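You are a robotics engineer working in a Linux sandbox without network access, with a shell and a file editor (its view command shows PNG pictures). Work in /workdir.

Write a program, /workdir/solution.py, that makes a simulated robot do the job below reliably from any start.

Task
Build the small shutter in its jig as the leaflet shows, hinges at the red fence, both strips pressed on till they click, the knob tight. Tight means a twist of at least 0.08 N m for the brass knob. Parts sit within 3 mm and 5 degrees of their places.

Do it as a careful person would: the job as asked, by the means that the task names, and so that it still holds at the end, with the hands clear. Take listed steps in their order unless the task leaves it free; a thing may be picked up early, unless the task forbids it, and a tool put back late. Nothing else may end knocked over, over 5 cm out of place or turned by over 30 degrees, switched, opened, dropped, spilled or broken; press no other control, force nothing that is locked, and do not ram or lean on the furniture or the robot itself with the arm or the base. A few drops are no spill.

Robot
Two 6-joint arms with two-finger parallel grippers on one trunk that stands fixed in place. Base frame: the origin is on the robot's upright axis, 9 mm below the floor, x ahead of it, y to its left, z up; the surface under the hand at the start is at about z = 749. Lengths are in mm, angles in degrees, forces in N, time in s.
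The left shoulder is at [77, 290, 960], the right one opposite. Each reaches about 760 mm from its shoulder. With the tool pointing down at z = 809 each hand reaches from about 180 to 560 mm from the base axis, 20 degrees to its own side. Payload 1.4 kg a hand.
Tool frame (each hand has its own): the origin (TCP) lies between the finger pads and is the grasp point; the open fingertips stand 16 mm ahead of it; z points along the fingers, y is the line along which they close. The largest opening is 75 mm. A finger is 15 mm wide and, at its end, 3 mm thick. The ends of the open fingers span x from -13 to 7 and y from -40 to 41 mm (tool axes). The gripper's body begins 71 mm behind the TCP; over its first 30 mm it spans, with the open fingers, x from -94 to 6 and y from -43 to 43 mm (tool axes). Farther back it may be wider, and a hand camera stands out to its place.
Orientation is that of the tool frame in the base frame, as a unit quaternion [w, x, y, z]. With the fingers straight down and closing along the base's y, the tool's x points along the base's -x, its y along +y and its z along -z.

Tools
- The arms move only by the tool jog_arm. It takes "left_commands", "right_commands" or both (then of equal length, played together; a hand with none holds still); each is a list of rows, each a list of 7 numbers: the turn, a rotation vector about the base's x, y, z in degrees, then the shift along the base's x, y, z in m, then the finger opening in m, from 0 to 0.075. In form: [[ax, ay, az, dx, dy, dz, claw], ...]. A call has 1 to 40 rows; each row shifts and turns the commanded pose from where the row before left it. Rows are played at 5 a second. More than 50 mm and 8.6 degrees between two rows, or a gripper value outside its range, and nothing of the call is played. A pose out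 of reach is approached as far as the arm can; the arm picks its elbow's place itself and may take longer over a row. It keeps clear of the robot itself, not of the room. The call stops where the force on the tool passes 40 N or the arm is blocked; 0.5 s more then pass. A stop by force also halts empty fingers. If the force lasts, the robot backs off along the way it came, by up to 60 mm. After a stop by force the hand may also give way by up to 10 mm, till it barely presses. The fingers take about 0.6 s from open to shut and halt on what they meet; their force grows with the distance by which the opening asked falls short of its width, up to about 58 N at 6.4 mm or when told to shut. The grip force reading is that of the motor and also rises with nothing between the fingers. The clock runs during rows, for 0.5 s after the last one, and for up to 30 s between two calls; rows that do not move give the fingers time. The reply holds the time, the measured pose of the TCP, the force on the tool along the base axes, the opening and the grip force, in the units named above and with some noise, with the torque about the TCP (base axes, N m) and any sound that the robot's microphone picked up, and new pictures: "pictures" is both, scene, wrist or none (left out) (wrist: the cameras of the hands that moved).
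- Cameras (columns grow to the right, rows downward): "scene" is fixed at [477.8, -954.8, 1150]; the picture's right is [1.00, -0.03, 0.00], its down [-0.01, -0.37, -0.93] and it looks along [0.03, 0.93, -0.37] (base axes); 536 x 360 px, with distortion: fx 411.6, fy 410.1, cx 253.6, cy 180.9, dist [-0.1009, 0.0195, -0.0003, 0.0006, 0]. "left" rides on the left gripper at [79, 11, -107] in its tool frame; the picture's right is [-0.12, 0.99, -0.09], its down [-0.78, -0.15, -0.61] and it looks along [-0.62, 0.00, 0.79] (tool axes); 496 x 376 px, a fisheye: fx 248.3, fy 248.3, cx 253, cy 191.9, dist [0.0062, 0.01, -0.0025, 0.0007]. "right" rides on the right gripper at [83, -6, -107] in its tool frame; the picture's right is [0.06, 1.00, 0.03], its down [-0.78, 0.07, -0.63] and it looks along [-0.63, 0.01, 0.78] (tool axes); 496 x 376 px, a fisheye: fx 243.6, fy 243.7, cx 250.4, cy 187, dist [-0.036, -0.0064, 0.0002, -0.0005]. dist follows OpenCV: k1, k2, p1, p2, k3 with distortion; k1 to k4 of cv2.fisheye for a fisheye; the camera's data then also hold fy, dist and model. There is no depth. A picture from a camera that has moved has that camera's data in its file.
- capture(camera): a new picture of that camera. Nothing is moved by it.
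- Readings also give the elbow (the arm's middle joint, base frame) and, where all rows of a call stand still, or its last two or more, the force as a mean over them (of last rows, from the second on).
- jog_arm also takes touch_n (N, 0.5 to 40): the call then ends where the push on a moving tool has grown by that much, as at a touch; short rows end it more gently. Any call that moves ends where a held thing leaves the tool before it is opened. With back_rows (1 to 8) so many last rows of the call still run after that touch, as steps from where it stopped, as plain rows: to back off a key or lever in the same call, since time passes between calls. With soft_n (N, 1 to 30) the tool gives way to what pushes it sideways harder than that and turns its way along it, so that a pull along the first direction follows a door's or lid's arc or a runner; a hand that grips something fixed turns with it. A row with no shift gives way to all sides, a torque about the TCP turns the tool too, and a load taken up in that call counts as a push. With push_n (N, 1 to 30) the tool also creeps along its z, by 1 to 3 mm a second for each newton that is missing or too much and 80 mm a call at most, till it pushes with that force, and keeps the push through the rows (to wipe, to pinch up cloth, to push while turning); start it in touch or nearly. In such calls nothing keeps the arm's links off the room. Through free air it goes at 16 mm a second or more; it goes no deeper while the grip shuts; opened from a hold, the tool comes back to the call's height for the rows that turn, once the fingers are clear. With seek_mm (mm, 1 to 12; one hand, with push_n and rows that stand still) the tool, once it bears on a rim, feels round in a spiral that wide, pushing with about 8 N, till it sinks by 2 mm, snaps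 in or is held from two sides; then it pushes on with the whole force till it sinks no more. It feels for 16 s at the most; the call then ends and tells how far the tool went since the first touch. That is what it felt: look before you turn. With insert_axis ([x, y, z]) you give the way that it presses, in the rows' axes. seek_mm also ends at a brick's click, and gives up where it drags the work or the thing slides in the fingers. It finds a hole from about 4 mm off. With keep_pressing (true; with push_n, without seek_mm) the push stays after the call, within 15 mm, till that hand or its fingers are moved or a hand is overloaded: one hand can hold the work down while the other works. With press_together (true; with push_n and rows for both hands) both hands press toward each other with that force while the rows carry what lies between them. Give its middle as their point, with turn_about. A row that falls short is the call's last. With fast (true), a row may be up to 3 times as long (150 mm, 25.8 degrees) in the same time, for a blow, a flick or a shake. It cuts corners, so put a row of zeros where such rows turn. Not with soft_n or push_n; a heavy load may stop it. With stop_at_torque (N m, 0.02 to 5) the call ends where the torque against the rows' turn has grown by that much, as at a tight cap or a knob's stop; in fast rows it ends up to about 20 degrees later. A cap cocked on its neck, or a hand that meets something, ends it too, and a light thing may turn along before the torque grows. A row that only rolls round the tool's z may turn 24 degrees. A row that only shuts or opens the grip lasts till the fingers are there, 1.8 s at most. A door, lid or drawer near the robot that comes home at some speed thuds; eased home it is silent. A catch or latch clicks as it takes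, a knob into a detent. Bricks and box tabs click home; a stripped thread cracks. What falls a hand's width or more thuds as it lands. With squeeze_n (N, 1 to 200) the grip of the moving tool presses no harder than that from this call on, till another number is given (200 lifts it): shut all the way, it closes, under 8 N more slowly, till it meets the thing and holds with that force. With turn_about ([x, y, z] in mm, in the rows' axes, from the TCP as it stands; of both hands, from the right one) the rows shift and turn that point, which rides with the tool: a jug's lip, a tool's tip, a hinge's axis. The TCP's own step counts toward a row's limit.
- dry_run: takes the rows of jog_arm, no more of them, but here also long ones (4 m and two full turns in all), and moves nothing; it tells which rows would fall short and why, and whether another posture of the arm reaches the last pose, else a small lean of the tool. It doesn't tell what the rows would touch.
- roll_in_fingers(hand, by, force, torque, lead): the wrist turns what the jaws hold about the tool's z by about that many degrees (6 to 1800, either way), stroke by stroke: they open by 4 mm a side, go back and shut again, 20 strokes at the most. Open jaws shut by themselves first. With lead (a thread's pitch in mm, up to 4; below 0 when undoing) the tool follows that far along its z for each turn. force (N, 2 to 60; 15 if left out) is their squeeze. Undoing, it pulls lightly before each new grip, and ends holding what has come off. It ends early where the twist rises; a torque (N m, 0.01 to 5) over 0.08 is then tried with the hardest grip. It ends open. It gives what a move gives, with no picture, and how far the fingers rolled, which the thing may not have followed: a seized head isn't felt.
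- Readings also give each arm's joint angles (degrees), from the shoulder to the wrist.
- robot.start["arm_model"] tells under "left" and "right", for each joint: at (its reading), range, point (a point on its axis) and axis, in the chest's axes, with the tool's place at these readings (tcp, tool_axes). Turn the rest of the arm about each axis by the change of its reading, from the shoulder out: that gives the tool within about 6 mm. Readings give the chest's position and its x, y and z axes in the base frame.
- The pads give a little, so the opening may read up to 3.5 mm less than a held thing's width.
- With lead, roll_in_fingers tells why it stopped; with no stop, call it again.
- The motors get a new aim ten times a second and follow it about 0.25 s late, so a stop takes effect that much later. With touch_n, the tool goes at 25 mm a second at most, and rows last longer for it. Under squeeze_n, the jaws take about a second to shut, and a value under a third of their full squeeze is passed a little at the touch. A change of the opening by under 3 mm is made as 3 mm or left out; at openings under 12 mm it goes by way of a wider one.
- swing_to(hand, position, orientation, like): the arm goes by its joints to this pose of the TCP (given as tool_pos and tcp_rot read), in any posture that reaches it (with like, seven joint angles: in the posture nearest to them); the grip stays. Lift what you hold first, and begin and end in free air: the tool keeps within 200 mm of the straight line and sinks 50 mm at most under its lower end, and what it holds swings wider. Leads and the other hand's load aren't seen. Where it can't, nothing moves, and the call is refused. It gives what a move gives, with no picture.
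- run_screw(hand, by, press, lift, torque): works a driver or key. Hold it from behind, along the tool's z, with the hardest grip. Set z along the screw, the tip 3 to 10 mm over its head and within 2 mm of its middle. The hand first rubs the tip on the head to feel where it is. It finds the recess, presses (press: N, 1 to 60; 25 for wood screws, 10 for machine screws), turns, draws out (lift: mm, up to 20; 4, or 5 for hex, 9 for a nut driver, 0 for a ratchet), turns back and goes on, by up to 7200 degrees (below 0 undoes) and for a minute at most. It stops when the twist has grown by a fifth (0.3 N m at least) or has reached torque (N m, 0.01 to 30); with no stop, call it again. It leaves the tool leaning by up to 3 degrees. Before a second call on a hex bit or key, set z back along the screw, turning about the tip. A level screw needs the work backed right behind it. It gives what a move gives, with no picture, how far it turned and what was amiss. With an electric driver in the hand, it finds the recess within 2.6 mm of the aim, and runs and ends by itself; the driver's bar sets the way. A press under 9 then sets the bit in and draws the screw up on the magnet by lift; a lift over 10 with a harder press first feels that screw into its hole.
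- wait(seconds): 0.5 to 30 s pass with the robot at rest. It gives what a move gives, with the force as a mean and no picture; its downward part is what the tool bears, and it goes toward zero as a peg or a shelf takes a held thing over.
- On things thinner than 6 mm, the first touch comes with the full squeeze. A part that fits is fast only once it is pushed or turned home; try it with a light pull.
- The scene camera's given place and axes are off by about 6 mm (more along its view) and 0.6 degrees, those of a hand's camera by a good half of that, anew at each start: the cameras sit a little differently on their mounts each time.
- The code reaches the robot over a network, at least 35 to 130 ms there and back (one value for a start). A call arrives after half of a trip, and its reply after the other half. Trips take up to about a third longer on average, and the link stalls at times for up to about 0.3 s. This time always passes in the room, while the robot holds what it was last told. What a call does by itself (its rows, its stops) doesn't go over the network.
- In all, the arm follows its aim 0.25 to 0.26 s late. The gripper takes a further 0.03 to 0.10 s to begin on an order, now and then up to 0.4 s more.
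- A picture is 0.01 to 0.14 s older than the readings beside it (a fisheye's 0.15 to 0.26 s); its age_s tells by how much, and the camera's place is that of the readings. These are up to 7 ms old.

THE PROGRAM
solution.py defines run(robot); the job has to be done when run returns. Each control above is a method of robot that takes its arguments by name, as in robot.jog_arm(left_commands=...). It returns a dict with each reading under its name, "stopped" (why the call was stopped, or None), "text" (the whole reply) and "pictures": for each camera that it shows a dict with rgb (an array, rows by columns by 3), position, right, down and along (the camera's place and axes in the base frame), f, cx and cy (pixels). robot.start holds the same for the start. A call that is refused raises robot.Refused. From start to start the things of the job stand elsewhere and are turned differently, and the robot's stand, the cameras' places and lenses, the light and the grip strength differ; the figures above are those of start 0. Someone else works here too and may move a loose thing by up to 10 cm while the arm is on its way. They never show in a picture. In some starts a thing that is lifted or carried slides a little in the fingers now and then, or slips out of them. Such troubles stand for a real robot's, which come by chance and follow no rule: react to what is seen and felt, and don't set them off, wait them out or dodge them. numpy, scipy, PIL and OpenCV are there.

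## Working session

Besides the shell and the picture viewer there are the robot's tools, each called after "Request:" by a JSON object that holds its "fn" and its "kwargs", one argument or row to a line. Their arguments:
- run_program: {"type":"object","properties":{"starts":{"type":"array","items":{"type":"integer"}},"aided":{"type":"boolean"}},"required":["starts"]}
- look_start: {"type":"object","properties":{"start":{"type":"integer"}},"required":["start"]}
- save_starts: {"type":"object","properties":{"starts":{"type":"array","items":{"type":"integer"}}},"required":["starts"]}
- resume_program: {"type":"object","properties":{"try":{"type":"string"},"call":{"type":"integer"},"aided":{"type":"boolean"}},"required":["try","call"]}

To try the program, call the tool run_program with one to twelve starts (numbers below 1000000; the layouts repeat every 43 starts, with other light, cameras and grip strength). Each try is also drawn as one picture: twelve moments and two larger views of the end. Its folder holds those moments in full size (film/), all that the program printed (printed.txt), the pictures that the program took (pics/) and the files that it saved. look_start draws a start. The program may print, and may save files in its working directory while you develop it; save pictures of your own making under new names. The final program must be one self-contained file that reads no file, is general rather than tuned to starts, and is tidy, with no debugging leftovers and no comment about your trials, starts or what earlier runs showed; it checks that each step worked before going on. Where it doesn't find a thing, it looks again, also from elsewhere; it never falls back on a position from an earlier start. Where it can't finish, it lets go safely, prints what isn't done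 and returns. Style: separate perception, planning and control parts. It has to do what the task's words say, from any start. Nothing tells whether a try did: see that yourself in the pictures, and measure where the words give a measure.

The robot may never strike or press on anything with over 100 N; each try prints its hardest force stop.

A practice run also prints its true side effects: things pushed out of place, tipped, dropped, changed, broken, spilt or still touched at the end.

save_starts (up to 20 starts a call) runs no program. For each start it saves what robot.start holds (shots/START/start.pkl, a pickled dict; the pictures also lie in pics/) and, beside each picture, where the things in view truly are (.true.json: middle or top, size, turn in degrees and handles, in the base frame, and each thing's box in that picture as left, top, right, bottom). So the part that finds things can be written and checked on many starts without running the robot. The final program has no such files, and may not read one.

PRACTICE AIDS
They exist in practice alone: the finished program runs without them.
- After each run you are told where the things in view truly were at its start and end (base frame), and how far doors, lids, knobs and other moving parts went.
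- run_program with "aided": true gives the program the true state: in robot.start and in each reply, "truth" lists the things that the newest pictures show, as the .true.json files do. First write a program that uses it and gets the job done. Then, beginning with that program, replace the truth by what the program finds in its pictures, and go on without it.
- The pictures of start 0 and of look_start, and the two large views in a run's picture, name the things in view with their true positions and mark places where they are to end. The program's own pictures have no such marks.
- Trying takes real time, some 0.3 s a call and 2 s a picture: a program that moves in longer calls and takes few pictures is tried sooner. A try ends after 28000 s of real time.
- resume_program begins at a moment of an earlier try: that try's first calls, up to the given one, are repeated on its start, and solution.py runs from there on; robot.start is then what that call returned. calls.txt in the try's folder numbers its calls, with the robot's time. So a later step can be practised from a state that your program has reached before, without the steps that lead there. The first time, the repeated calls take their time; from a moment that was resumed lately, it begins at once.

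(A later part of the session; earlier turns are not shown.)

```bash
cd /workdir && cat src/c_finder.py src/g_survey.py
```

```text
class Plan:
    """The coolness of a level square around a point, merged from several views, as seen from above."""
    CELL, STEEPNESS = 2.5, 8

    def __init__(self, scene, views, middle, reach, height):
        self.scene, self.middle, self.reach = scene, np.array(middle[:2]), reach
        x, y = np.meshgrid(*[np.arange(-reach, reach + 1, self.CELL) + m for m in self.middle])
        self.points = np.dstack([x, y, np.full_like(x, scene.table.pose[2, 3] + height)]).astype(np.float32)
        total, weights = 0, np.full(x.shape, 1e-9, np.float32)
        for view in views:
            camera = scene.enter(view).astype(np.float32)
            local = apply(inv(camera), self.points)
            pixels = scene.lenses[view.hand].project(local)
            steep = (camera[2, 3] - self.points[..., 2]) / norm(local)
            weight = resample(view.clear, pixels, cv2.INTER_NEAREST) * (steep > 0.3) * steep ** self.STEEPNESS
            total += weight * self.sample(view, pixels)
            weights += weight
        self.seen, self.values = weights > 1e-6, total / weights

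    def sample(self, view, pixels):
        """The fingers are grey, so they show the picture's colour cast."""
        tone = view.tones[..., 1]
        return resample(tone, pixels) - np.median(resample(tone, self.scene.grey[view.hand][None]))

    def along(self, pose, xs, y):
        cells = (apply(pose, np.c_[xs, 0 * xs + y, 0 * xs])[:, :2] - self.middle + self.reach) / self.CELL
        return resample(self.values, cells[None])[0]

    def layers(self, angles):
        values = np.where(self.seen, self.values, np.median(self.values[self.seen]) if self.seen.any() else 0)
        return [np.float32(values)] * len(angles)

    def spots(self, pattern, count, apart, sense=1, where=True):
        """Level poses at which a pattern, made of the means over boxes (x, y, length, width), scores best."""
        size, angles = len(self.values), np.arange(0, 180, 2.5)
        best, heading = np.full((size, size), -np.inf, np.float32), np.zeros((size, size))
        for angle, layer in zip(angles, self.layers(angles)):
            matrix = cv2.getRotationMatrix2D([self.reach / self.CELL] * 2, angle, 1)
            turned = cv2.warpAffine(sense * layer, matrix, (size, size), borderMode=cv2.BORDER_REPLICATE)

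            def mean(x, y, length, width):
                box = cv2.blur(turned, [2 * int(side / self.CELL / 2) + 1 for side in (length, width)])
                return np.roll(box, (-round(y / self.CELL), -round(x / self.CELL)), (0, 1))

            score = cv2.warpAffine(pattern(mean), matrix, (size, size), flags=cv2.WARP_INVERSE_MAP | cv2.INTER_LINEAR)
            heading[score > best] = angle
            best = np.maximum(best, score)
        return self.peaks(best * where, count, apart, heading)

    def peaks(self, scores, count, apart, heading=None):
        scores, found = scores * self.seen, []
        while len(found) < count and scores.max() > 0.04:
            cell = np.unravel_index(scores.argmax(), scores.shape)
            pose = shift(*self.points[cell][:2]) @ turn('z', 0 if heading is None else heading[cell])
            found.append((scores[cell], pose))
            scores[(np.abs(apply(inv(pose), self.points)[..., :2]) <= apart).all(-1)] = 0
        return found


class BluenessPlan(Plan):
    def sample(self, view, pixels):
        return resample(view.blueness, pixels) - np.median(resample(view.blueness, self.scene.grey[view.hand][None]))

    def yellow_spots(self, count, where):
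        blue = np.where(self.seen, self.values, 9).clip(None, np.median(np.r_[0, self.values[where & self.seen]]))
        disc = cv2.getStructuringElement(cv2.MORPH_ELLIPSE, (17, 17))
        return self.peaks(where * cv2.GaussianBlur(cv2.morphologyEx(blue, cv2.MORPH_BLACKHAT, disc), (0, 0), 2.5), count, 25)


class EdgePlan(Plan):
    """The edges that no known thing explains, each as a complex number at twice the angle of its normal."""
    STEEPNESS = 4

    def sample(self, view, pixels):
        known = self.scene.outline(view, [thing for thing in self.scene.known() if thing.kind not in FITTINGS[2:]])
        dashes = known.pixels[:, None] + known.normal[:, None, ::-1] * [[3, -3], [-3, 3]]
        unexplained = cv2.polylines(np.ones_like(view.clear), list(np.int32(dashes + 0.5)), False, 0, 3)
        tones = resample(view.tones, pixels)[..., :2]
        doubled = (cv2.Sobel(tones, -1, 1, 0) + 1j * cv2.Sobel(tones, -1, 0, 1)) ** 2 @ np.float32([1, 2])
        return doubled / (np.abs(doubled) + 0.3) * resample(unexplained, pixels, cv2.INTER_NEAREST)

    def layers(self, angles):
        return (np.float32(-(self.values * np.exp(-2j * np.radians(angle))).real) for angle in angles)

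    def rings(self, radius, count, where):
        """Places around which edges go round on all sides."""
        offsets = self.CELL * (np.arange(-8, 9) + 1j * np.arange(-8, 9)[:, None])
        sectors = []
        for side in 1j ** np.arange(0, 4, 2 / 3):
            weight = np.exp(-((np.abs(offsets) - radius) / 2.2) ** 2) * (np.abs(np.angle(offsets / side)) < 0.7)
            kernel = np.exp(2j * np.angle(offsets)) * weight / weight.sum()
            sectors.append(cv2.filter2D(self.values.real, -1, kernel.real) + cv2.filter2D(self.values.imag, -1, kernel.imag))
        return self.peaks(where * (np.mean(sectors, 0) + np.min(sectors, 0)), count, 12)


def bar_pattern(length, width):
    """A bar that is cooler than both its sides in each of its thirds, and cooler than what lies beyond its ends."""
    def score(mean):
        thirds = [mean(x, 0, length / 3, width - 4) for x in (-length / 3, 0, length / 3)]
        sides = [mean(0, y * (width / 2 + 9), length, 10) for y in (-1, 1)]
        ends = sum(mean(x * (length / 2 - 12), 0, 20, width - 4) - mean(x * (length / 2 + 12), 0, 20, width - 4)
                   for x in (-1, 1))
        return 0.7 * (np.minimum.reduce(thirds) - 0.7 * np.maximum(*sides) - 0.3 * np.minimum(*sides)) + 0.15 * ends
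    return score


def frame_pattern(length, width):
    """Edges along the four sides of a bar."""
    def score(mean):
        sides = [mean(x * length / 4, y * width / 2, length / 2, 5) for x in (-1, 1) for y in (-1, 1)]
        ends = [mean(x * length / 2, 0, 5, width - 4) for x in (-1, 1)]
        return (sum(sides) + 2 * np.minimum.reduce(sides) - sum(ends)) / 8
    return score


def comb_pattern(scale):
    """Eight slats side by side in their rack."""
    def score(mean):
        pitch, length = RACK_PITCH * scale, 140 * scale
        return (sum(mean(0, (k - 3.5) * pitch, length, 7) for k in range(8)) / 8
                - sum(mean(0, (k - 4) * pitch, length, 7) for k in range(9)) / 9)
    return score


ROUGHLY_LEVEL, TUMBLED = np.array([6, 4, 0.1, 0.1, 0.05, 1.5]), np.array([6, 4, 4, 9, 2.5, 2.5])
FIRST_SPREAD = {'jig': [8, 4, 0, 0.02, 0.02, 1.5], 'rack': [6, 5, 0, 0.02, 0.02, 1.5], 'slat': [3, 0.5, 0.3, 3, 0.1, 0.5],
                'knob': [3, 3, 0.1, 0.1, 0.1, 0], 'rest': np.zeros(6), 'leaflet': np.zeros(6)}


class Finder:
    """Finds things whose place isn't known: guesses from plans of the bench, each tested on the pictures."""

    def __init__(self, scene):
        self.scene, self.lead = scene, None

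    def best_views(self, views, thing, count):
        """The views that together show most of a thing."""
        points, worth = apply(thing.body()[1], thing.shape.samples[::4, :3]), []
        for view in views:
            camera = self.scene.enter(view)
            local = apply(inv(camera), points)
            clear = resample(view.clear, self.scene.lenses[view.hand].project(local[:, None]), cv2.INTER_NEAREST)[:, 0]
            worth.append(clear * (camera[2, 3] - points[:, 2]) ** 2 / norm(local) ** 3)
        worth, chosen = np.array(worth), []
        for _ in range(min(count, len(views))):
            chosen.append(worth.sum(1).argmax())
            worth *= np.where(worth[chosen[-1]] > 0, 0.5, 1)
            worth[chosen] = -1
        return [views[k] for k in chosen]

    def fit(self, views, thing, parent, local, spread):
        """Believes a guess, corrects it by the views, and tells how well it matches them."""
        self.scene.put(thing, parent, local, spread)
        return sum((self.scene.track(view, [thing])[thing] for view in views), Match())

    def overlaps(self, thing):
        """Whether a part is believed to be sunk in the bench or in another part."""
        core = apply(thing.pose, np.outer(np.linspace(-0.7, 0.7, 9), thing.half * [1, 0, 0]))
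        others = [other.body() for other in self.scene.known() if other is not thing and other.kind not in FITTINGS]
        inside = sum(shape.distance(apply(inv(pose), core)) < 1 for shape, pose in others)
        return thing.kind != 'jig' and np.count_nonzero(inside + (core[:, 2] < self.scene.table.pose[2, 3])) > 3

    def settle_on(self, views, guesses, least=0.6, count=3):
        """Tries guesses (thing, parent, local pose, spread) on the views and keeps the best if it is good enough.

        Many guesses are first thinned out on fewer views. The place of the best is noted as a lead for a closer look.
        """
        scene, before, results, chosen = self.scene, self.scene.save(), [], {}
        for used, kept in ((1, 40), (2, 6), (count, 0)):
            if len(guesses) > kept:
                results = []
                for guess in guesses:
                    thing, place = guess[0], tuple(np.round(guess[2][:2, 3] / 60))
                    scene.put(*guess)
                    chosen[place] = chosen.get(place) or self.best_views(views, thing, count)
                    match = self.fit(chosen[place][:used], *guess)
                    if not self.overlaps(thing):
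                        results.append((match, (thing, guess[1], thing.local, np.multiply(guess[3], 0.7)), kept or scene.save()))
                    scene.restore(before)
                results.sort(key=lambda result: -result[0].score * result[0].share)
                trace('guess', len(guesses), *['%s %s %d/%d' % (r[1][0].kind, r[1][2][:3, 3].round(), r[0].seen, r[0].total) for r in results[:4]])
                guesses = [result[1] for result in results[:kept]]
        self.lead = results[0][1][2][:3, 3] if results else None
        if results and results[0][0].share >= least and results[0][0].seen >= 12:
            scene.restore(results[0][2])
            return results[0][1][0]
        return None

    def lying(self, thing, spot, height=0.0):
        return spot @ shift(z=thing.half[2] + height * self.scene.scale)

    def jig(self, views):
        """The jig is found by its red fence."""
        scene, fences = self.scene, []
        for view in views:
            plan = Plan(scene, [view], (500, 0), 450, JIG_RIM)
            fences += [(score, spot, view) for score, spot in plan.spots(bar_pattern(334, 12), 1, 0, sense=-1)]
        for _, spot, view in sorted(fences, key=lambda fence: -fence[0])[:3]:
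            guesses = [(scene.jig, scene.table, spot @ turn('z', angle) @ shift(y=-104), FIRST_SPREAD['jig'])
                       for angle in (0, 180)]
            if self.settle_on([view], guesses, least=0.55):
                return

    def refit(self, views, first_doubt, orders):
        """Fits the arms' errors and all known things anew. A false match misleads later ones, so orders are compared."""
        scene, results = self.scene, []
        scene.doubt = first_doubt.copy()
        for thing in scene.known():
            scene.put(thing, thing.parent, thing.local, FIRST_SPREAD.get(thing.kind, ROUGHLY_LEVEL))
        things, start = [thing for thing in scene.known() if thing.kind not in FITTINGS[1:]], scene.save()
        for _ in range(orders):
            scene.restore(start)
            score = 0
            for view in scene.random.permutation(views):
                before, match = scene.save(), sum(scene.track(view, things).values(), Match())
                score += match.score
                if match.share < 0.6:
                    scene.restore(before)
            results.append((score, scene.save()))
        trace('refit', [round(result[0]) for result in results])
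        scene.restore(max(results, key=lambda result: result[0])[1])

    def unexplained(self, points, parts=True):
        """Which points are on the bench, in front of the leaflet and, if so asked, not on a known part."""
        on_jig = apply(inv(self.scene.jig.pose), points)
        free = (np.abs(on_jig[..., 0]) < 680) & (on_jig[..., 1] > -260) & (on_jig[..., 1] < 560)
        for thing in self.scene.known():
            local = apply(inv(thing.pose), points)
            if thing.kind == 'leaflet':
                free &= (local[..., 1] < 0) | (np.abs(local[..., 0]) > thing.half[0] + 0.1 * local[..., 1])
            elif parts and thing.kind not in FITTINGS:
                local = apply(inv(thing.pose), points * [1, 1, 0] + [0, 0, thing.pose[2, 3]])
                free &= (np.abs(local) > thing.half + 5).any(-1)
        return free

    def leaflet(self, views):
        """The leaflet's foot is a long step from wood to paper behind the red fence."""
        scene, leaflet = self.scene, self.scene.all('leaflet')[0]
        plan = Plan(scene, views, apply(scene.jig.pose, [0, 280, 0]), 550, 0)
        on_jig = apply(inv(scene.jig.pose), plan.points)
        behind = (np.abs(on_jig[..., 0]) < 220) & (on_jig[..., 1] > 125) & (on_jig[..., 1] < 420)

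        plan.values = plan.values.clip(np.percentile(plan.values[behind], 15), None)

        def foot(mean):
            steps = np.sort([mean(x, 6, 90, 8) - mean(x, -8, 90, 10) for x in (-135, -45, 45, 135)], 0)
            return np.maximum(steps[:3].mean(0), -steps[1:].mean(0))

        for score, spot in plan.spots(foot, 4, (100, 15), where=behind):
            facing = spot[:3, 1] @ scene.jig.pose[:3, 1]
            spot = spot @ turn('z', 180 * (facing < 0))
            xs = np.arange(-350, 351, 5.0)
            step = plan.along(spot, xs, 6) - plan.along(spot, xs, -7)
            usual = np.median(step[40:100])
            if abs(facing) > 0.8 and usual > 0.05:
                gain = np.cumsum(step.clip(0, 0.7 * usual) - 0.3 * usual)
                width = xs - xs[:, None]
                merit = np.where((width > 370) & (width < 500), gain - gain[:, None], -np.inf)
                ends = xs[list(np.unravel_index(merit.argmax(), merit.shape))]
                leaflet.shape = leaflet_shape((np.ptp(ends) / 2 + 5) / scene.scale)
                scene.put(leaflet, scene.jig, inv(scene.jig.local) @ spot @ shift(ends.mean(), -2), np.zeros(6))
                return

    def knob(self, views, middle, reach, may_lie):
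        """The knob is a small ring of edges or a yellow spot. It stands, unless it may lie and is clearly seen to."""
        scene, knob = self.scene, self.scene.all('knob')[0]
        plan = BluenessPlan(scene, views, middle, reach, 14)
        free = self.unexplained(plan.points)
        spots = plan.yellow_spots(2, free)
< truncated lines 272-305 >
...r = resample(view.tones, outer)[..., 0] - resample(view.tones, inner)[..., 0]
        bluer = resample(view.blueness, outer) - resample(view.blueness, inner)
        steps = np.tanh(np.abs(lighter) / 0.2) + np.tanh(bluer / 0.1)
        return np.where(resample(view.clear, inner, cv2.INTER_NEAREST), steps, 0.4).mean(1)

    def ground(self, places):
        """How high the known things rise above the bench at these places."""
        above = np.r_[places.mean(0), 3000]
        return 3000 * (1 - self.scene.cast(apply(self.scene.table.pose, above), np.pad(places, ((0, 0), (0, 1))) - above)[0])

    def resting(self, thing, spot, roll):
        """A guess of how a long part, rolled about its length, comes to rest when it is let down at a level spot."""
        half = np.abs(turn('x', roll)[:3, :3]) @ thing.half
        x, y = np.meshgrid(np.linspace(-1, 1, 61) * (half[0] - 6), np.linspace(-0.6, 0.6, 5) * half[1])
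        ground = self.ground(apply(spot, np.c_[x.ravel(), y.ravel(), 0 * x.ravel()])[:, :2]).reshape(x.shape).max(0)
        slopes = np.linspace(-0.4, 0.4, 161)
        heights = (ground - slopes[:, None] * x[0]).max(1)
        k = (heights + 3 * np.abs(slopes)).argmin()
        local = spot @ shift(z=heights[k]) @ turn('y', -np.degrees(np.arctan(slopes[k]))) @ shift(z=half[2]) @ turn('x', roll)
        level = heights[k] < 0.5 and roll % 90 == 0
        return thing, self.scene.table, local, np.abs(adjoint(turn('x', roll))) @ ROUGHLY_LEVEL if level else TUMBLED

    def stray(self, views, thing, middle, reach, likely=()):
        """Finds a long part at one of the likely poses, or else on any face, also on top of other things."""
        scene, length, spots = self.scene, 2 * thing.half[0], []
        guesses = [(thing, scene.table, inv(scene.table.pose) @ pose, [3, 1, 1, 2, 0.3, 0.5]) for pose in likely]
        if self.settle_on(views, guesses, least=0.8, count=5):
            return
        for height, (kind, pattern) in itertools.product((14, 34), ((Plan, bar_pattern), (EdgePlan, frame_pattern))):
            plan = kind(scene, views, middle, reach, height)
            free = self.unexplained(plan.points, parts=kind is Plan)
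            for width in np.unique(np.round(thing.half[1:] / 2.5) * 5):
                for _, spot in plan.spots(pattern(length, width), 2, (length / 3, 12), where=free):
                    offsets = [np.abs(inv(other) @ spot)[[0, 1, 1], [3, 3, 0]] for other in spots]
                    spots += [spot] * all((offset > (9, 5, 0.06)).any() for offset in offsets)
        turns = (0, 180)[:1 + ('stile' in thing.kind)]
        for spot, heading, half_roll, roll in itertools.product(spots, turns, turns, range(0, 180, 30)):
            guesses.append(self.resting(thing, spot @ turn('z', heading), half_roll + roll))
        self.settle_on(views, guesses, least=0.68, count=5)

    def recognise(self, views, thing):
        """Tells a long part's kind and heading by its top: a stud or hole in the middle, and slots along one side."""
        x, y = np.meshgrid(np.arange(-56, 57), [-11, 11, -3, -1.5, 0, 1.5, 3])
        points, marks = apply(thing.pose, np.dstack([x, y, 0 * y + thing.half[2]])), []
        slots = np.hanning(x.shape[1]) * np.exp(2j * np.pi * x[0] / np.diff(SLOT_MOUTHS)[0]) / 28
        for view in self.best_views(views, thing, 8):
            pixels = self.scene.lenses[view.hand].project(apply(inv(self.scene.enter(view)), points))
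            if resample(view.clear, pixels, cv2.INTER_NEAREST).all():
                tones = resample(view.tones, pixels)[..., :2]
                odd = norm((tones[2:] - np.median(tones[2:, np.abs(x[0]) < 25], (0, 1))) * [1, 2])
                marks.append([np.mean(odd[:, np.abs(x[0]) <= 5] ** 2) ** 0.5, *np.abs(tones[:2, :, 0] @ slots)])
        if not marks:
            return thing.kind, 0
        middle, *sides = np.median(marks[:4], 0)
        trace('marks', thing.kind, middle, *sides)
        if max(sides) < 0.08:
            return 'three-hole strip' if middle > 0.045 else 'two-hole strip', 0
        return 'studded stile' if middle > 0.045 else 'hinged stile', 180 * ((middle > 0.045) != (sides[1] > sides[0]))

    def parts(self, views, things, kind_of_plan, pattern, least):
        """Finds stiles, strips and rails that lie as they were laid out."""
        scene = self.scene
        plan = kind_of_plan(scene, views, apply(scene.jig.pose, [0, 80, 0]), 750, 20)

        def settle(spot, kinds, angles=(0, 180)):
            missing = {thing.kind: thing for thing in things if thing.kind.endswith(kinds) and not thing.found}
            guesses = [(thing, scene.table, self.lying(thing, spot @ turn('z', angle), REST_TOP * ('strip' in kind)),
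                        ROUGHLY_LEVEL) for kind, thing in missing.items() for angle in angles[:1 + ('stile' in kind)]]
            return guesses and self.settle_on(views, guesses, least)

        for kinds, length in ((('stile', 'strip'), 310), (('rail',), 194)):
            free = self.unexplained(plan.points)
            for _, spot in plan.spots(pattern(length * scene.scale, 32), 7, (length / 2, 24), where=free):
                before, thing = scene.save(), settle(spot, kinds)
                if thing and 'rail' not in kinds:
                    (kind, angle), spot = self.recognise(views, thing), shift(z=-thing.local[2, 3]) @ thing.local
                    if angle or kind != thing.kind:
                        scene.restore(before)
                        settle(spot, kind, [angle])

    def rack(self, views):
        """The slats look alike, so each likely place of their row is also tried one slat to either side."""
        scene, rack, slats = self.scene, self.scene.all('rack')[0], self.scene.all('slat')
        plan = Plan(scene, views, apply(scene.jig.pose, [0, 80, 0]), 750, 22)
        spots = plan.spots(comb_pattern(scene.scale), 2, (60, 45), where=self.unexplained(plan.points))
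        before, pitch = scene.save(), RACK_PITCH * scene.scale
        results = [(0, before)]
        for (_, spot), aside in itertools.product(spots, (0, -pitch, pitch)):
            scene.restore(before)
            scene.put(rack, scene.table, spot @ shift(y=aside), FIRST_SPREAD['rack'])
            for k, slat in enumerate(slats):
                scene.put(slat, rack, self.lying(slat, shift(y=(k - 3.5) * pitch), RACK_FLOOR), [0, 0.5, 0.3, 3, 0.1, 0.5])
            chosen = self.best_views(views, rack, 4)
            for view in chosen:
                scene.track(view, slats, short=False)
            matches = [self.fit(chosen, slat, rack, slat.local, [7, 0.5, 0.3, 3, 0.1, 0.3]) for slat in slats]
            trace('rack', rack.pose[:2, 3], aside, np.array([match.share for match in matches]))
            results.append((sum(match.share - 0.45 for match in matches), scene.save()))
        scene.restore(max(results, key=lambda result: result[0])[1])
        if rack.found:
            for slat in slats:
                scene.attach(slat, scene.table)
            self.refit_rack(views)

    def refit_rack(self, views):
        scene, rack, before = self.scene, self.scene.all('rack')[0], self.scene.save()
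        if self.fit(self.best_views(views, rack, 5), rack, scene.table, rack.local, [3, 4, 0, 0.02, 0.02, 1]).share < 0.5:
            scene.restore(before)

    def rest(self):
        """The rest lies under the two strips."""
        scene, strips = self.scene, self.scene.all('strip')
        if all(strip.found for strip in strips):
            local = strips[0].local.copy()
            local[:3, 3] = (strips[0].local[:3, 3] + strips[1].local[:3, 3]) * [0.5, 0.5, 0]
            scene.put(scene.all('rest')[0], scene.table, local, np.zeros(6))


# ======================================================================================================================
# The job: getting to know the bench, then part after part
# ======================================================================================================================


class Survey:
    """Moves the cameras about till the things that aren't known are found."""

    def __init__(self, scene, arms, start):
        self.scene, self.arms, self.finder = scene, arms, Finder(scene)
        joints = {hand: tool.joints for hand, tool in scene.tools.items()}
        self.views = [View(hand, start['pictures'][hand], joints, dict.fromkeys(HANDS, OPEN)) for hand in HANDS]
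        for view in self.views:
            scene.calibrate_mount(view)
        self.lookouts, self.places = {hand: Lookout(scene, hand) for hand in HANDS}, []

    def look_from(self, hand, route):
        if route:
            self.arms[hand].travel(route, OPEN)
            self.views.append(self.arms[hand].look())
        return bool(route)

    def resume(self):
        """Returns the belief about the arms from older views to the present."""
        self.scene.enter(self.views[-1])

    def park(self, hand):
        """Takes an arm out of the other's way."""
        space, arm = Space(self.scene, hand), self.arms[hand]
        for inward in (-40, -25, -10, 0):
            joints = posture(hand, inward, 270, 970)
            if space.room(joints, enough=40) >= 40 or not inward:
                if np.abs(joints - arm.tool.joints).max() > 3:
                    arm.travel(space.route(joints))
                return

    def first_look(self):
        """Finds the jig from high postures close to the trunk. Till the leaflet is seen, a large one is assumed."""
        scene, leaflet = self.scene, self.scene.all('leaflet')[0]
        for inward, reach, height in ((0, 300, 985), (28, 320, 985), (15, 240, 985), (30, 260, 960), (12, 350, 965)):
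            for hand in sorted(HANDS, key=lambda hand: abs(scene.tools[hand].pose[1, 3])):
                if self.look_from(hand, Space(scene, hand).route(posture(hand, inward, reach, height))):
                    scene.calibrate_mount(self.views[-1])
            if inward:
                first_doubt = scene.doubt.copy()
                self.finder.jig(self.views)
                if scene.jig.found:
                    self.finder.refit(self.views, first_doubt, 6)
                    scene.put(leaflet, scene.jig, shift(y=190), np.zeros(6))
                    self.finder.leaflet(self.views)
                self.resume()
                if scene.jig.found:
                    return first_doubt
        raise Trouble("the jig wasn't found")

    def cover(self, points, wanted, most):
        """Takes new views, with whichever hand is nearer, till each of the points was seen well enough."""
        seen = np.zeros(len(points))
        for _ in range(most):
            lacking = (wanted - seen).clip(0)
            if lacking.mean() < 0.1 * wanted:
                break
            side = np.average(np.tanh(points[:, 1] / 100), weights=lacking)
            for hand in HANDS[::1 if side > 0 else -1]:
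                lookout = self.lookouts[hand]
                if self.look_from(hand, lookout.route(points, lacking, self.places)):
                    camera = self.scene.cameras[hand].pose
                    seen += lookout.worth(camera[None], points)[0]
                    self.places.append(camera[:3, 3])
                    break

    def bench(self):
        """Points on the part of the bench where the kit is laid out."""
        x, y = np.meshgrid(np.arange(-560, 561, 56.0), np.arange(-130, 300, 52.0))
        return apply(self.scene.jig.pose, np.c_[x.ravel(), y.ravel(), 0 * x.ravel() + 20])

    def around(self, place, reach):
        x, y = np.meshgrid(*[np.linspace(-reach, reach, 7) + middle for middle in place[:2]])
        return apply(self.scene.table.pose, np.c_[x.ravel(), y.ravel(), 0 * x.ravel() + 20])

    def find_kit(self):
        """Looks over the bench, from more and more places, till all of the kit is found."""
        scene, finder = self.scene, self.finder
        first_doubt = self.first_look()

        def missing(*kinds):
            return [thing for thing in scene.all(*kinds) if not thing.found]

        def find_parts(*method):
            parts = missing('stile', 'strip', 'rail')
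            if parts:
                finder.parts(self.views, parts, *method)
            if any(thing.found for thing in parts):
                finder.refit(self.views, first_doubt, 2)

        for attempt, most in enumerate((10, 6, 6, 6)):
            self.cover(self.bench(), 1.3, most)
            middle = apply(scene.jig.pose, [0, 100, 0])
            finder.refit(self.views, first_doubt, 4)
            finder.leaflet(self.views)
            for _ in range(2):
                find_parts(Plan, bar_pattern, 0.6)
            if missing('rack'):
                finder.rack(self.views)
            find_parts(EdgePlan, frame_pattern, 0.7)
            for thing in missing('stile', 'strip', 'rail') * (attempt > 0):
                finder.stray(self.views, thing, middle, 650)
            finder.rest()
            if missing('knob'):
                finder.knob(self.views, middle, 500 if attempt < 2 else 650, may_lie=attempt > 1)
            self.resume()
            trace('!survey', len(self.views), {thing.kind for thing in missing('')})
            if not missing(''):
                return scene.mark_bench()
        raise Trouble("the %s wasn't found" % missing('')[0].kind)

    def search(self, thing, likely):
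        """Looks for a thing, which may be at one of the likely poses, around its last place and then all over the bench.

        Each wide look is followed by a close one at what was most like the thing, unless that was a long part for sure.
        """
        scene, finder = self.scene, self.finder
        self.views, self.places = [], self.places[-6:]

        def look(points, wanted, most):
            count, middle, thing.found = len(self.views), points.mean(0), False
            self.cover(points, wanted, most)
            if not self.views:
                raise Trouble('no place to look from')
            for view in self.views[count:]:
                scene.track(view, [known for known in scene.known() if known.kind not in FITTINGS[1:]])
            finder.refit_rack(self.views)
            reach = np.abs(points - middle).max() + thing.half[0] + 30
            if thing.kind == 'knob':
                finder.knob(self.views, middle, reach, may_lie=True)
            else:
                finder.stray(self.views, thing, middle, reach, likely)
            self.resume()
            trace('!search', thing.kind, len(self.views), thing.found, thing.pose[:3, 3].round(), thing.pose[2, :3])

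        near = self.around(thing.pose[:3, 3], 110 + thing.half[0] / 2)
        for wide in ((near, 2.5, 4), (near, 2.5, 3), (self.bench(), 1.3, 8)):
            look(*wide)
            if finder.lead is not None and (thing.kind == 'knob' or not thing.found):
                look(self.around(finder.lead, 10 + thing.half[0] / 2), 5, 3)
            if thing.found:
                return
        raise Trouble("the %s wasn't found" % thing.kind)
```

```bash
cd /workdir && cat src/e_transfer.py
```

```text
def symmetries(kind):
    """The turns in its own frame after which a part looks the same."""
    if kind == 'knob':
        return turn('z', np.arange(0, 360, 15))
    return np.array([np.eye(4), turn('z', 180), turn('x', 180), turn('y', 180)])[:1 if 'stile' in kind else 4]


def rolled(half, lean):
    """How a bar of this half size moves in its own frame as it is rolled over a lower edge."""
    y, z = np.sign(lean) * (2.5 - half[1]), 2.5 - half[2]
    return shift(0, y, z) @ turn('x', lean) @ shift(0, -y, -z)


def upper_face(pose):
    """The quarter turns about its length that bring a part's z nearest to straight up."""
    return turn('x', -90 * round(np.degrees(np.arctan2(pose[2, 1], pose[2, 2])) / 90))


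def level_frame(pose):
    """A frame at a pose whose z points up and whose x lies under the pose's own."""
    return shift(*pose[:3, 3]) @ turn('z', np.degrees(np.arctan2(pose[1, 0], pose[0, 0])))


def end_offsets(thing, wanted, pose=None):
    """How far the two lower ends of a part are from where they would be at the wanted pose, along that pose's axes."""
    ends = np.array([[-1, 0, -1], [1, 0, -1]]) * thing.half * [thing.kind != 'knob', 1, 1]
    return apply(inv(wanted) @ (thing.pose if pose is None else pose), ends) - ends


class Seat:
    """A part's place in the jig. The part goes in against its own z and is guided over the given depth.

    It may come in rolled about its length by one of the leans, and then falls level when it is let go.
    """
    HOVER = 7.0

    def __init__(self, scene, name, kind, pose, depth, leans=(0,)):
        self.scene, self.name, self.kind, self.depth, self.leans = scene, name, kind, depth, np.array(leans)
        self.nominal, self.thing, self.fast = shift(z=JIG_FLOOR) @ pose, None, False

    @property
    def local(self):
        return shift(*self.nominal[:3, 3] * (self.scene.scale - 1)) @ self.nominal

    @property
    def pose(self):
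        return self.scene.jig.pose @ self.local

    @property
    def resting(self):
        """The part's pose in the jig; the knob stands higher till it is screwed down."""
        return self.local @ shift(z=KNOB_THREAD * (self.kind == 'knob' and not self.fast))

    @property
    def pegged(self):
        return self.kind.endswith(('rail', 'strip', 'knob'))

    @property
    def done(self):
        return bool(self.thing) and (self.fast or not self.kind.endswith(('strip', 'knob')))

    def holds(self, thing, pose):
        """Whether a part at this pose sits in the seat. A slat has play in its slots, and a strip may not be down yet."""
        allowed = (3, 3.5, 5) if self.kind == 'slat' else (2.5, 2.5, 4.2 if 'strip' in self.kind else 2.5)
        return (np.abs(end_offsets(thing, self.scene.jig.pose @ self.resting, pose)) < allowed).all()

    def way_in(self, lean):
        """The part's poses against the seat, from where it is lined up to where it is let go."""
        leaning = rolled(SHAPES[self.kind].half, lean)
        if self.kind != 'slat':
            return [shift(z=self.depth + self.HOVER) @ leaning, inv(self.local) @ self.resting @ leaning]
        last = 13 + abs(lean) / 4
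        one_end_first = (3.5, 42, -5), (3.5, 29, -5), (-4.5, 28, -5), (-4.5, last + 1, -2), (0, last, 0)
        return [turn('x', SLOT_LEAN - SLAT_LEAN) @ shift(x, 0, z) @ leaning @ turn('y', pitch)
                for x, z, pitch in one_end_first]


def leaflet_steps(scene):
    """The seats of each step of the leaflet: stiles, rails, right-hand slats, left-hand slats, strips, knob."""
    across, slat_height, sides = turn('z', 90), 16.1, np.linspace(-1, 1, 7)
    slat_xs = SLOT_MOUTHS[::-1] - (STILE_TOP - slat_height) * np.tan(np.radians(SLOT_LEAN))
    return [
        [Seat(scene, kind, kind, shift(0, y, STILE_TOP / 2), JIG_RIM - JIG_FLOOR, 9 * sides)
         for kind, y in (('hinged stile', STILE_Y), ('studded stile', -STILE_Y))],
        [Seat(scene, side + ' cross rail', 'cross rail', shift(x, 0, LAP_TOP + 7.55) @ across, DOWEL_TOP - LAP_TOP)
         for side, x in (('right', DOWEL_X), ('left', -DOWEL_X))],
        *[[Seat(scene, 'slat %d from the right' % (k + 1), 'slat', shift(x, 0, slat_height) @ turn('y', SLAT_LEAN) @ across,
                28, range(-28, 5, 4))] for k, x in enumerate(slat_xs)],
        [Seat(scene, kind, kind, shift(0, y, STILE_TOP + 3.5), top - STILE_TOP, 7.5 * sides)
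         for kind, y, top in (('two-hole strip', STILE_Y, DOWEL_TOP), ('three-hole strip', -STILE_Y, STUD_TOP))],
        [Seat(scene, 'knob', 'knob', shift(0, -STILE_Y, STILE_TOP + 20), STUD_TOP - STILE_TOP - 7)],
    ]


class Grasps:
    """The ways to hold a thing: tool poses in its frame, the direction of each back from the thing, and their cost."""
    TILTS = (-30, -20, -10, 0, 10, 20, 30, 38, 44)

    def __init__(self, thing):
        (self.of_knob if thing.kind == 'knob' else self.of_bar)(thing.half)
        self.cost = (self.tilt.clip(-55, 55) / 25) ** 2 + (self.along / (0.25 if 'stile' in thing.kind else 0.6)) ** 2
        self.cost[np.abs(self.along) * thing.half[0] > 120] = np.inf

    def of_bar(self, half):
        face, heading, self.tilt, self.along = (values.ravel() for values in np.meshgrid(
            (0, 90, 180, 270), (0, 180), self.TILTS, (0, .15, -.15, .3, -.3, .5, -.5, .74, -.74, .85, -.85)))
        on_side = face % 180 > 0
        self.width, height = 2 * np.where(on_side, half[2], half[1]), 2 * np.where(on_side, half[1], half[2])
        self.depth = np.interp(height, (5, 7, 15, 28, 30), (4.3, 6.5, 11.5, 15, 16.5))
        tip = height / 2 - self.depth + 5.7 * np.abs(np.sin(np.radians(self.tilt)))
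        self.pose = (turn('x', face) @ shift(self.along * half[0], 0, tip) @ turn('z', heading)
                     @ turn('y', 180 - self.tilt) @ shift(z=-FINGERTIP))
        self.way = turn('x', face)[:, :3, 2]

    def of_knob(self, half):
        """The knob is held across its head. One that has fallen over is also taken from its side, or by its ends."""
        for_fallen = np.outer((-1, 1), (26, 36, 46, 49, 62, 76, 90, 92, 106)).ravel()
        heading, self.tilt, self.along, self.width, self.depth = (values.ravel() for values in np.meshgrid(
            np.arange(0, 360, 7.5), (*self.TILTS, 47, 50, 51, 52, *for_fallen), 0, 2 * half[0], 14.5))
        fallen, by_ends = np.isin(self.tilt, for_fallen), np.abs(self.tilt) == 90
        past = np.where(fallen, 4, np.interp(self.tilt, (50, 52), (7, 2)))
        self.pose = (shift(z=(half[2] - 5 - fallen) * ~by_ends) @ turn('z', heading) @ turn('y', 180 - self.tilt)
                     @ turn('z', 90 * by_ends) @ shift(z=past - FINGERTIP))
        self.way = np.where(fallen[:, None], -self.pose[:, :3, 2], [0, 0, 1])

    def adopt(self, grasp):
        """Replaces the grasp that is most like the given one by it, and tells its number."""
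        number = (norm((self.pose - grasp).swapaxes(1, 2)) @ [30, 90, 30, 1]).argmin()
        self.pose[number], self.cost[number] = grasp, 0
        return number


class Hold:
    """One hand's grasp of a thing at one pose, with the opening at which the fingers come and go."""

    def __init__(self, hand, pose, grasps, number, rise, which=0):
        self.hand, self.pose, self.rise, self.which = hand, pose, rise, which
        self.grasp, self.way = grasps.pose[number], grasps.way[number]
        self.width, self.depth, self.opening = grasps.width[number], grasps.depth[number], grasps.width[number] + 22

    def tool(self, pose, back=0.0):
        """The tool's pose, this far back from the grasp, if the thing has the given pose."""
        return pose @ shift(*self.way * back) @ self.grasp


def posture_cost(tool, poses):
    """Grows as the joints near their limits and the elbow comes straight."""
    joints = tool.roughly_for(poses)
    room, straight = np.fmin(joint_room(joints), body_room(poses) / 3), (58 - joints[..., 2]).clip(0)
    cost = 7 / room.clip(3.5, 25) + (straight / 13) ** 2 + 3 * (straight - 24).clip(0)
    return np.where((room > 3.5) & (straight < 30), cost, np.inf)


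def cheapest(costs):
    """The index of the least of the costs, or None if all are endless."""
    index = np.unravel_index(np.argmin(costs), np.shape(costs))
    return index if np.isfinite(np.asarray(costs)[index]) else None


class Station:
    """What it costs one hand to hold a thing at some poses by each grasp. Room is tested only when asked for."""

    def __init__(self, scene, hand, thing, grasps, poses, rise, costs, approaches=()):
        self.hand, self.thing, self.grasps, self.poses, self.rise, self.holds = hand, thing, grasps, poses, rise, {}
        self.space = Space(scene, hand, [thing], alone=True)
        ways = np.einsum('pij,nj->pni', poses[:, :3, :3], grasps.way)
        self.cost = np.where(ways[..., 2] > 0.65, costs, np.inf)
        which, number = np.nonzero(np.isfinite(self.cost))
        low = poses[which] @ grasps.pose[number]
        passed = [low, shift(*ways[which, number].T * rise) @ low] + [on[which] @ grasps.pose[number] for on in approaches]
        palm = (low[:, 2, :3] @ np.vstack(self.space.tool.palm.corners).T).min(1, initial=0)
        tips = FINGERTIP * low[:, 2, 2] - 5.7 * np.abs(low[:, 2, 0]) - (grasps.width[number] / 2 + 4) * np.abs(low[:, 2, 1])
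        self.cost[which, number] += np.where(low[:, 2, 3] + np.minimum(palm - 8, tips + 1) > self.space.floor,
                                             np.max([posture_cost(self.space.tool, tools) for tools in passed], 0), np.inf)

    def tested(self, number, which=None):
        """The hold if its room was tested before; else it is tested now, which may raise its cost."""
        which = self.cost[:, number].argmin() if which is None else which
        if (which, number) in self.holds:
            return self.holds[which, number]
        hold = self.holds[which, number] = Hold(self.hand, self.poses[which], self.grasps, number, self.rise, which)
        tool, costs = self.space.tool, {}
        joints = tool.joints_for(hold.tool(hold.pose))
        for play in (11, 7, 4):
            room = self.space.room(joints, hold.width + 2 * play, 5, floor=False)
            costs[play] = 2 / play + 2 / room if room > 1 else np.inf
            if room >= 5:
                break
        play = min(costs, key=costs.get)
        hold.opening = hold.width + 2 * play
        if self.thing.kind == 'knob' and room > -5:
            costs[play] = min(costs[play], 15 - room)
        part, palm = Body(*self.thing.body(hold.pose)), Body(tool.palm, hold.tool(hold.pose))
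        fingers = [Body(*finger) for x in (-3, 3) if self.thing.kind != 'knob'
                   for finger in tool.hand_bodies(hold.tool(hold.pose @ shift(x)), hold.width + 4)[:2]]
        clear = (palm.room(part, 6) >= 6 and all(finger.room(part, 1) > 0 for finger in fingers)
                 and min(joint_room(joints), joint_room(tool.joints_for(hold.tool(hold.pose, self.rise)))) > 0)
        self.cost[which, number] += costs[play] - 0.58 if clear else np.inf
        return None


class Transfer:
    """Plans the next move that takes a thing toward its seat.

    A move has a hold to take the thing with and one to put it with. If it doesn't end in the seat, it ends on a
    stopover, from where another grasp goes on. A move may pass the thing from hand to hand on its way.
    After misses, chance has a part in the choice, so that the same move isn't tried over and over.
    """
    RISE, DETOUR_COST, FAR_COST = 32.0, 4.0, 40.0
    TAKING_LEAN = {'stile': 15, 'rail': 12, 'strip': 5, 'slat': 0, 'knob': 0}

    def __init__(self, scene, thing, seat, misses=0):
        self.scene, self.thing, self.seat, self.grasps = scene, thing, seat, Grasps(thing)
        self.whim = min(misses, 4) / 2
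        self.grasps.cost += scene.random.uniform(0, self.whim, len(self.grasps.cost))
        self.takes = self.in_hand() if thing.held else self.at_rest()
        alike, grasps = symmetries(thing.kind), self.grasps
        ways = [seat.way_in(lean) for lean in seat.leans]
        costs = 2 * (seat.leans / np.abs(seat.leans).max(initial=1)).repeat(len(alike))[:, None] ** 2
        costs = costs + grasps.cost + (grasps.along / (0.25 if thing.kind == 'three-hole strip' else 0.4)) ** 2
        costs[:, (grasps.tilt != 0) & (thing.kind == 'knob')] = np.inf
        *approaches, poses = [np.vstack([seat.pose @ step @ alike for step in steps]) for steps in zip(*ways)]
        self.puts = self.stations(poses, 22, [costs] * 2, approaches)

    def stations(self, poses, rise, costs, approaches=()):
        whims = self.scene.random.uniform(0, self.whim, (len(poses), 1))
        return [Station(self.scene, hand, self.thing, self.grasps, poses, rise, cost + whims, approaches)
                for hand, cost in zip(HANDS, costs)]

    def at_rest(self):
        """A lying part can be taken by fingers that lean a little; it rolls up to them as they shut."""
        thing, face = self.thing, upper_face(self.thing.pose)
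        most = self.TAKING_LEAN[thing.kind.split()[-1]]
        shares = np.linspace(-1, 1, 7) if most else np.zeros(1)
        poses = thing.pose @ face @ rolled(np.abs(thing.half @ face[:3, :3]), most * shares) @ inv(face)
        return self.stations(poses, self.RISE, [self.grasps.cost + 3 * shares[:, None] ** 2] * 2)

    def in_hand(self):
        thing = self.thing
        number, stations = self.grasps.adopt(inv(thing.local)), self.stations(thing.pose[None], 0, [np.inf] * 2)
        station = stations[HANDS.index(thing.parent.hand)]
        station.cost[0, number], station.holds[0, number] = 0, Hold(station.hand, thing.pose, self.grasps, number, 0)
        return stations

    def best(self, regrasp=False):
        moves = [None if regrasp else self.direct()]
        detours = [self.hand_to_hand, self.by_stopover][::1 if self.thing.kind == 'slat' else -1]
        for detour, too_dear in zip(detours, (self.DETOUR_COST + 3, self.FAR_COST)):
            if all(move.cost > too_dear for move in filter(None, moves)):
                moves.append(detour())
        return min(filter(None, moves), key=lambda move: move.cost, default=None)

    def move(self, cost, take, put, passing=None, seated=True):
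        return SimpleNamespace(thing=self.thing, seat=self.seat, cost=cost, take=take, put=put, passing=passing, seated=seated)

    def direct(self):
        while True:
            costs = np.array([take.cost.min(0) + put.cost.min(0) for take, put in zip(self.takes, self.puts)])
            if not cheapest(costs):
                return None
            side, number = cheapest(costs)
            take, put = self.takes[side].tested(number), self.puts[side].tested(number)
            if take and put:
                return self.move(costs.min(), take, put)

    def stopovers(self, flat):
        """Poses in which the thing, turned by flat, would lie free on the bench among the kit, or across the empty jig."""
        scene, thing = self.scene, self.thing
        others = [other for other in scene.known() if other is not thing]
        back, cell = inv(scene.jig.pose), 4.0

        def cells(points):
            return np.int32(points[..., :2] / cell + 250).clip(0, 499)

        free = np.zeros((500, 500), np.uint8)
        cv2.fillConvexPoly(free, cv2.convexHull(cells(scene.bench)), 1)
        for other in others:
            cv2.fillConvexPoly(free, cv2.convexHull(cells(apply(back @ other.body()[1], other.shape.points))), 0)
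        x, y, heading = (values.ravel() for values in np.meshgrid(
            np.arange(-500, 501, 20), np.arange(-160, 300, 20), np.arange(0, 360, 15)))
        spots = shift(x, y, -apply(thing.body(flat)[1], thing.shape.points)[:, 2].min()) @ turn('z', heading)
        spine = (spots @ shift(np.linspace(-1, 1, 13) * (thing.half[0] - 10))[:, None])[..., :3, 3]
        room = cv2.distanceTransform(free, cv2.DIST_L2, 5).T[tuple(cells(spine).T)].min(1) * cell
        poses = spots[room > 30] @ flat
        if thing.half[0] > 130 and all(other.parent is not scene.jig or other.kind in FITTINGS for other in others):
            across = (np.abs(x) <= 80) & (y == 0) & (np.abs(heading % 180 - 90) <= 30)
            on_rim = shift(z=JIG_RIM * scene.scale) @ spots[across] @ flat
            space = Space(scene, HANDS[0], [thing, scene.jig], alone=True)
            clear = [space.room_for([Body(*thing.body(scene.jig.pose @ pose))], 12) >= 12 for pose in on_rim]
            poses = np.vstack([poses, on_rim[clear]])
        return scene.jig.pose @ np.random.default_rng(0).permutation(poses)[:600 if thing.kind == 'knob' else 1500]

    def by_stopover(self):
        """A fallen knob that can't be stood up from where it lies is first laid where it can."""
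        if self.thing.kind != 'knob':
            return self.by_way_of(self.stopovers(inv(upper_face(self.thing.pose))), self.puts)
        standing = self.stopovers(shift())
        return self.by_way_of(standing, self.puts) or self.by_way_of(
            self.stopovers(turn('x', KNOB_FALLEN)), self.stations(standing[:100], self.RISE, [self.grasps.cost] * 2))

    def by_way_of(self, poses, puts):
        if not len(poses):
            return None
        downs = self.stations(poses, self.RISE, [np.where(take.cost.min(0) < np.inf, 0, np.inf) for take in self.takes])
        ups = self.stations(poses, self.RISE + 12, [np.where(put.cost.min(0) < np.inf, 0, np.inf) for put in puts])
        unlike = (poses[:, None] - self.seat.pose @ symmetries(self.thing.kind)).swapaxes(2, 3)
        far = self.FAR_COST + (norm(unlike) ** 2 @ [5, 0, 0, 1e-4]).min(1)
        while True:
            first = np.hstack([take.cost.min(0) + down.cost for take, down in zip(self.takes, downs)])
            second = np.hstack([2 * up.cost + put.cost.min(0) for up, put in zip(ups, puts)])
            costs = first.min(1) + np.minimum(second.min(1), far)
            if not cheapest(costs):
                return None
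            which = costs.argmin()
            side, number = divmod(first[which].argmin(), len(self.grasps.cost))
            holds = [self.takes[side].tested(number), downs[side].tested(number, which)]
            if cheapest(second[which]):
                side, number = divmod(second[which].argmin(), len(self.grasps.cost))
                holds += [ups[side].tested(number, which), puts[side].tested(number)]
            if all(holds):
                return self.move(costs.min() + self.DETOUR_COST, *holds[:2], seated=False)

    def hand_to_hand(self):
        grasps, meeting = self.grasps, Meeting(self.scene, self.thing, self.grasps)
        apart = np.abs(grasps.along[:, None] - grasps.along) * self.thing.half[0]
        fitting = np.where((apart > 48) & (grasps.way @ grasps.way.T < 0.5), self.DETOUR_COST, np.inf)
        pairs = np.array([fitting, fitting])
        for _ in range(600):
            costs = pairs + [take.cost.min(0)[:, None] + put.cost.min(0) for take, put in zip(self.takes, self.puts[::-1])]
            if not cheapest(costs):
                break
            side, first, second = cheapest(costs)
            take, put = self.takes[side].tested(first), self.puts[1 - side].tested(second)
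            if take and put:
                passing = meeting.holds((take.hand, first), (put.hand, second))
                if passing:
                    return self.move(costs.min(), take, put, passing)
                pairs[side, first, second] = np.inf
        return None


class Meeting:
    """Finds poses in the air at which both hands can hold a thing."""
    APPROACH = 45.0

    def __init__(self, scene, thing, grasps):
        self.scene, self.grasps, self.costs, random = scene, grasps, {}, np.random.default_rng(0)
        self.poses = scene.table.pose @ shift(*random.uniform((260, -130, 110), (470, 130, 260), (20000, 3)).T)
        self.poses[:, :3, :3] = Rotation.from_quat(random.normal(size=(len(self.poses), 4))).as_matrix()
        self.spaces = {hand: Space(scene, hand, [thing], alone=True) for hand in HANDS}
        self.thing = thing

    def cost(self, hand, number):
        if (hand, number) not in self.costs:
            grasps = [shift(*self.grasps.way[number] * back) @ self.grasps.pose[number] for back in (0, self.APPROACH)]
            self.costs[hand, number] = sum(posture_cost(self.scene.tools[hand], self.poses @ grasp) for grasp in grasps)
        return self.costs[hand, number]

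    def holds(self, *sides):
        """Holds for two sides, each a hand and the number of its grasp, or None."""
        tools, grasps = [self.scene.tools[hand] for hand, _ in sides], self.grasps
        hands = [[Body(*body) for body in tool.hand_bodies(grasps.pose[number], grasps.width[number] + 22)]
                 for tool, (_, number) in zip(tools, sides)]
        if any(one.room(two, 32) < 32 for one, two in itertools.product(*hands)):
            return None
        costs = sum(self.cost(*side) for side in sides) + self.poses[:, 2, 3] / 300
        for pose in self.poses[np.argsort(costs)[:min(20, np.isfinite(costs).sum())]]:
            holds = [Hold(hand, pose, self.grasps, number, self.APPROACH) for hand, number in sides]
            arms = [padded_arm(tool, tool.joints_for(hold.tool(pose)), hold.opening) for tool, hold in zip(tools, holds)]
            if (all(one.room(two, 32) >= 32 for one, two in itertools.product(*arms))
                    and all(self.spaces[hold.hand].room_for(arm + [Body(*self.thing.body(pose))], 30) >= 30
                            for hold, arm in zip(holds, arms))):
                return holds
        return None


def plan_drag(scene, thing, count=50000):
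    """For a part beyond grasping: a hand, its pose against the part with the fingertips hooked behind it, and a pull.

    The part swerves as it is pulled off its middle, and more so if it has to pivot about something in its way.
    """
    hand, level = min(HANDS, key=lambda hand: norm(thing.pose[:3, 3] - SHOULDER[hand])), level_frame(thing.pose)
    space, part, away = Space(scene, hand, [thing], alone=True), Body(*thing.body()), level[:3, 3] - SHOULDER[hand]
    side, along, heading, tilt, roll, course, pivoting = scene.random.uniform(
        (0, -0.7, -30, 30, -100, -35, -1.3), (4, 0.7, 30, 68, 100, 35, 1.3), (count, 7)).T
    length = np.geomspace(25, 140, count)
    sides = level @ turn('z', 90 * np.floor(side))
    halves = thing.half @ np.abs(inv(thing.pose) @ sides)[:, :3, :3]
    along *= halves[:, 0] > 30
    tips = (sides @ shift(*(halves * np.c_[along, np.ones((count, 2))] + [0, 13, -8]).T))[:, :3, 3]
    tips[:, 2] = tips[:, 2].clip(space.floor + 3)
    tools = (shift(*tips.T) @ turn('z', np.degrees(np.arctan2(away[1], away[0])) + heading) @ turn('y', 180 - tilt)
             @ turn('z', roll) @ shift(-5 * np.cos(np.radians(roll)), 0, -FINGERTIP))
    pulls, levers = -length[:, None] * (sides @ turn('z', course))[:, :3, 1], tips - level[:3, 3]
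    swerve = np.degrees(np.cross(levers, pulls)[:, 2] / (thing.half[0] ** 2 / 2 + norm(levers) ** 2)) * (1 + pivoting.clip(0))

    def dragged(k, share=1.0):
        return shift(*(tips[k] + share * pulls[k]).T) @ turn('z', share * swerve[k]) @ shift(*-tips[k].T) @ thing.pose

    def remoteness(poses):
        """A part that points at the shoulder can be grasped farther out."""
        out = (poses[..., :3, 3] - SHOULDER[hand]) * [1, 1, 0]
        return norm(out) - 80 * np.abs((unit(out) * poses[..., :3, 0]).sum(-1))

    def free(k, margin):
        *fingers, palm = [Body(*body) for body in space.tool.hand_bodies(tools[k], 0)]
        return (palm.low[2] > space.floor + 14 and palm.room(part, 8) >= 8
                and all(finger.low[2] > space.floor and finger.room(part, 0) > -5 for finger in fingers)
                and all(space.room_for([Body(*thing.body(shift(z=1) @ dragged(k, share)))], 8, floor=False)
                        >= margin * share - 1
                        and space.room(space.tool.joints_for(shift(*share * pulls[k]) @ tools[k]), 0, 6, floor=False) >= 6
                        for share in np.linspace(1, 0, 7)))

    left = remoteness(dragged(slice(None)))
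    costs = sum(posture_cost(space.tool, shift(*pulls.T * share) @ shift(z=rise) @ tools)
                for share in (0, 1) for rise in (-8, 30))
    costs += left.clip(430) / 12 + tilt / 40 + (course / 30) ** 2 + (swerve / 25) ** 2 + 8 * pivoting.clip(0) ** 0.3
    costs[((tools[:, :3, 2] * sides[:, :3, 1]).sum(1) < -0.15) | (np.abs(course - swerve) > 40)
          | (left > remoteness(thing.pose) - 10)] = np.inf
    for margin, k in itertools.product((9, 1), np.argsort(costs)[:np.isfinite(costs).sum()]):
        if free(k, margin):
            trace('drag', hand, side[k], along[k], heading[k], tilt[k], roll[k], course[k], length[k], swerve[k])
            return SimpleNamespace(thing=thing, hand=hand, touch=inv(thing.pose) @ tools[k], pull=pulls[k], cost=costs[k],
                                   outcome=inv(thing.pose) @ dragged(k))
    return None


def plan_press(scene, seat, opening):
    """A hand and its pose against a strip's seat that puts the fingertips on the middle, astride the stud."""
    heading, tilt = (values.ravel() for values in np.meshgrid(np.arange(0, 360, 10), np.arange(-20, 45, 5)))
    touches = shift(z=seat.thing.half[2]) @ turn('z', heading) @ turn('y', 180 - tilt) @ shift(z=-FINGERTIP)
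    spaces = [Space(scene, hand, alone=True) for hand in HANDS]
    costs = np.array([sum(posture_cost(space.tool, seat.pose @ shift(z=rise) @ touches) for rise in (-20, 30))
                      + (tilt / 25) ** 2 for space in spaces])
    while cheapest(costs):
        side, number = cheapest(costs)
        space = spaces[side]
        if space.room(space.tool.joints_for(seat.pose @ shift(z=20) @ touches[number]), opening) > 8:
            return space.hand, touches[number]
        costs[side, number] = np.inf
    return None


def plan_stroke(scene, seat, opening):
    """The hand that can turn the knob farthest clockwise in one go, and its poses against the seat on the way."""
    grasps = Grasps(seat.thing)
    around = shift(z=KNOB_THREAD / 2) @ turn('z', np.arange(0, -720, -7.5)) @ grasps.pose[grasps.tilt == 0][0]
    strokes = []
    for hand in HANDS:
        space, stroke = Space(scene, hand, [seat.thing], alone=True), []
        for grasp, cost in zip(around, posture_cost(space.tool, seat.pose @ around)):
            free = cost < np.inf and space.room(space.tool.joints_for(seat.pose @ grasp), opening, 8) >= 8
            stroke = stroke + [grasp] if free else []
            strokes.append((hand, stroke))
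    return max(strokes, key=lambda option: len(option[1]))
```

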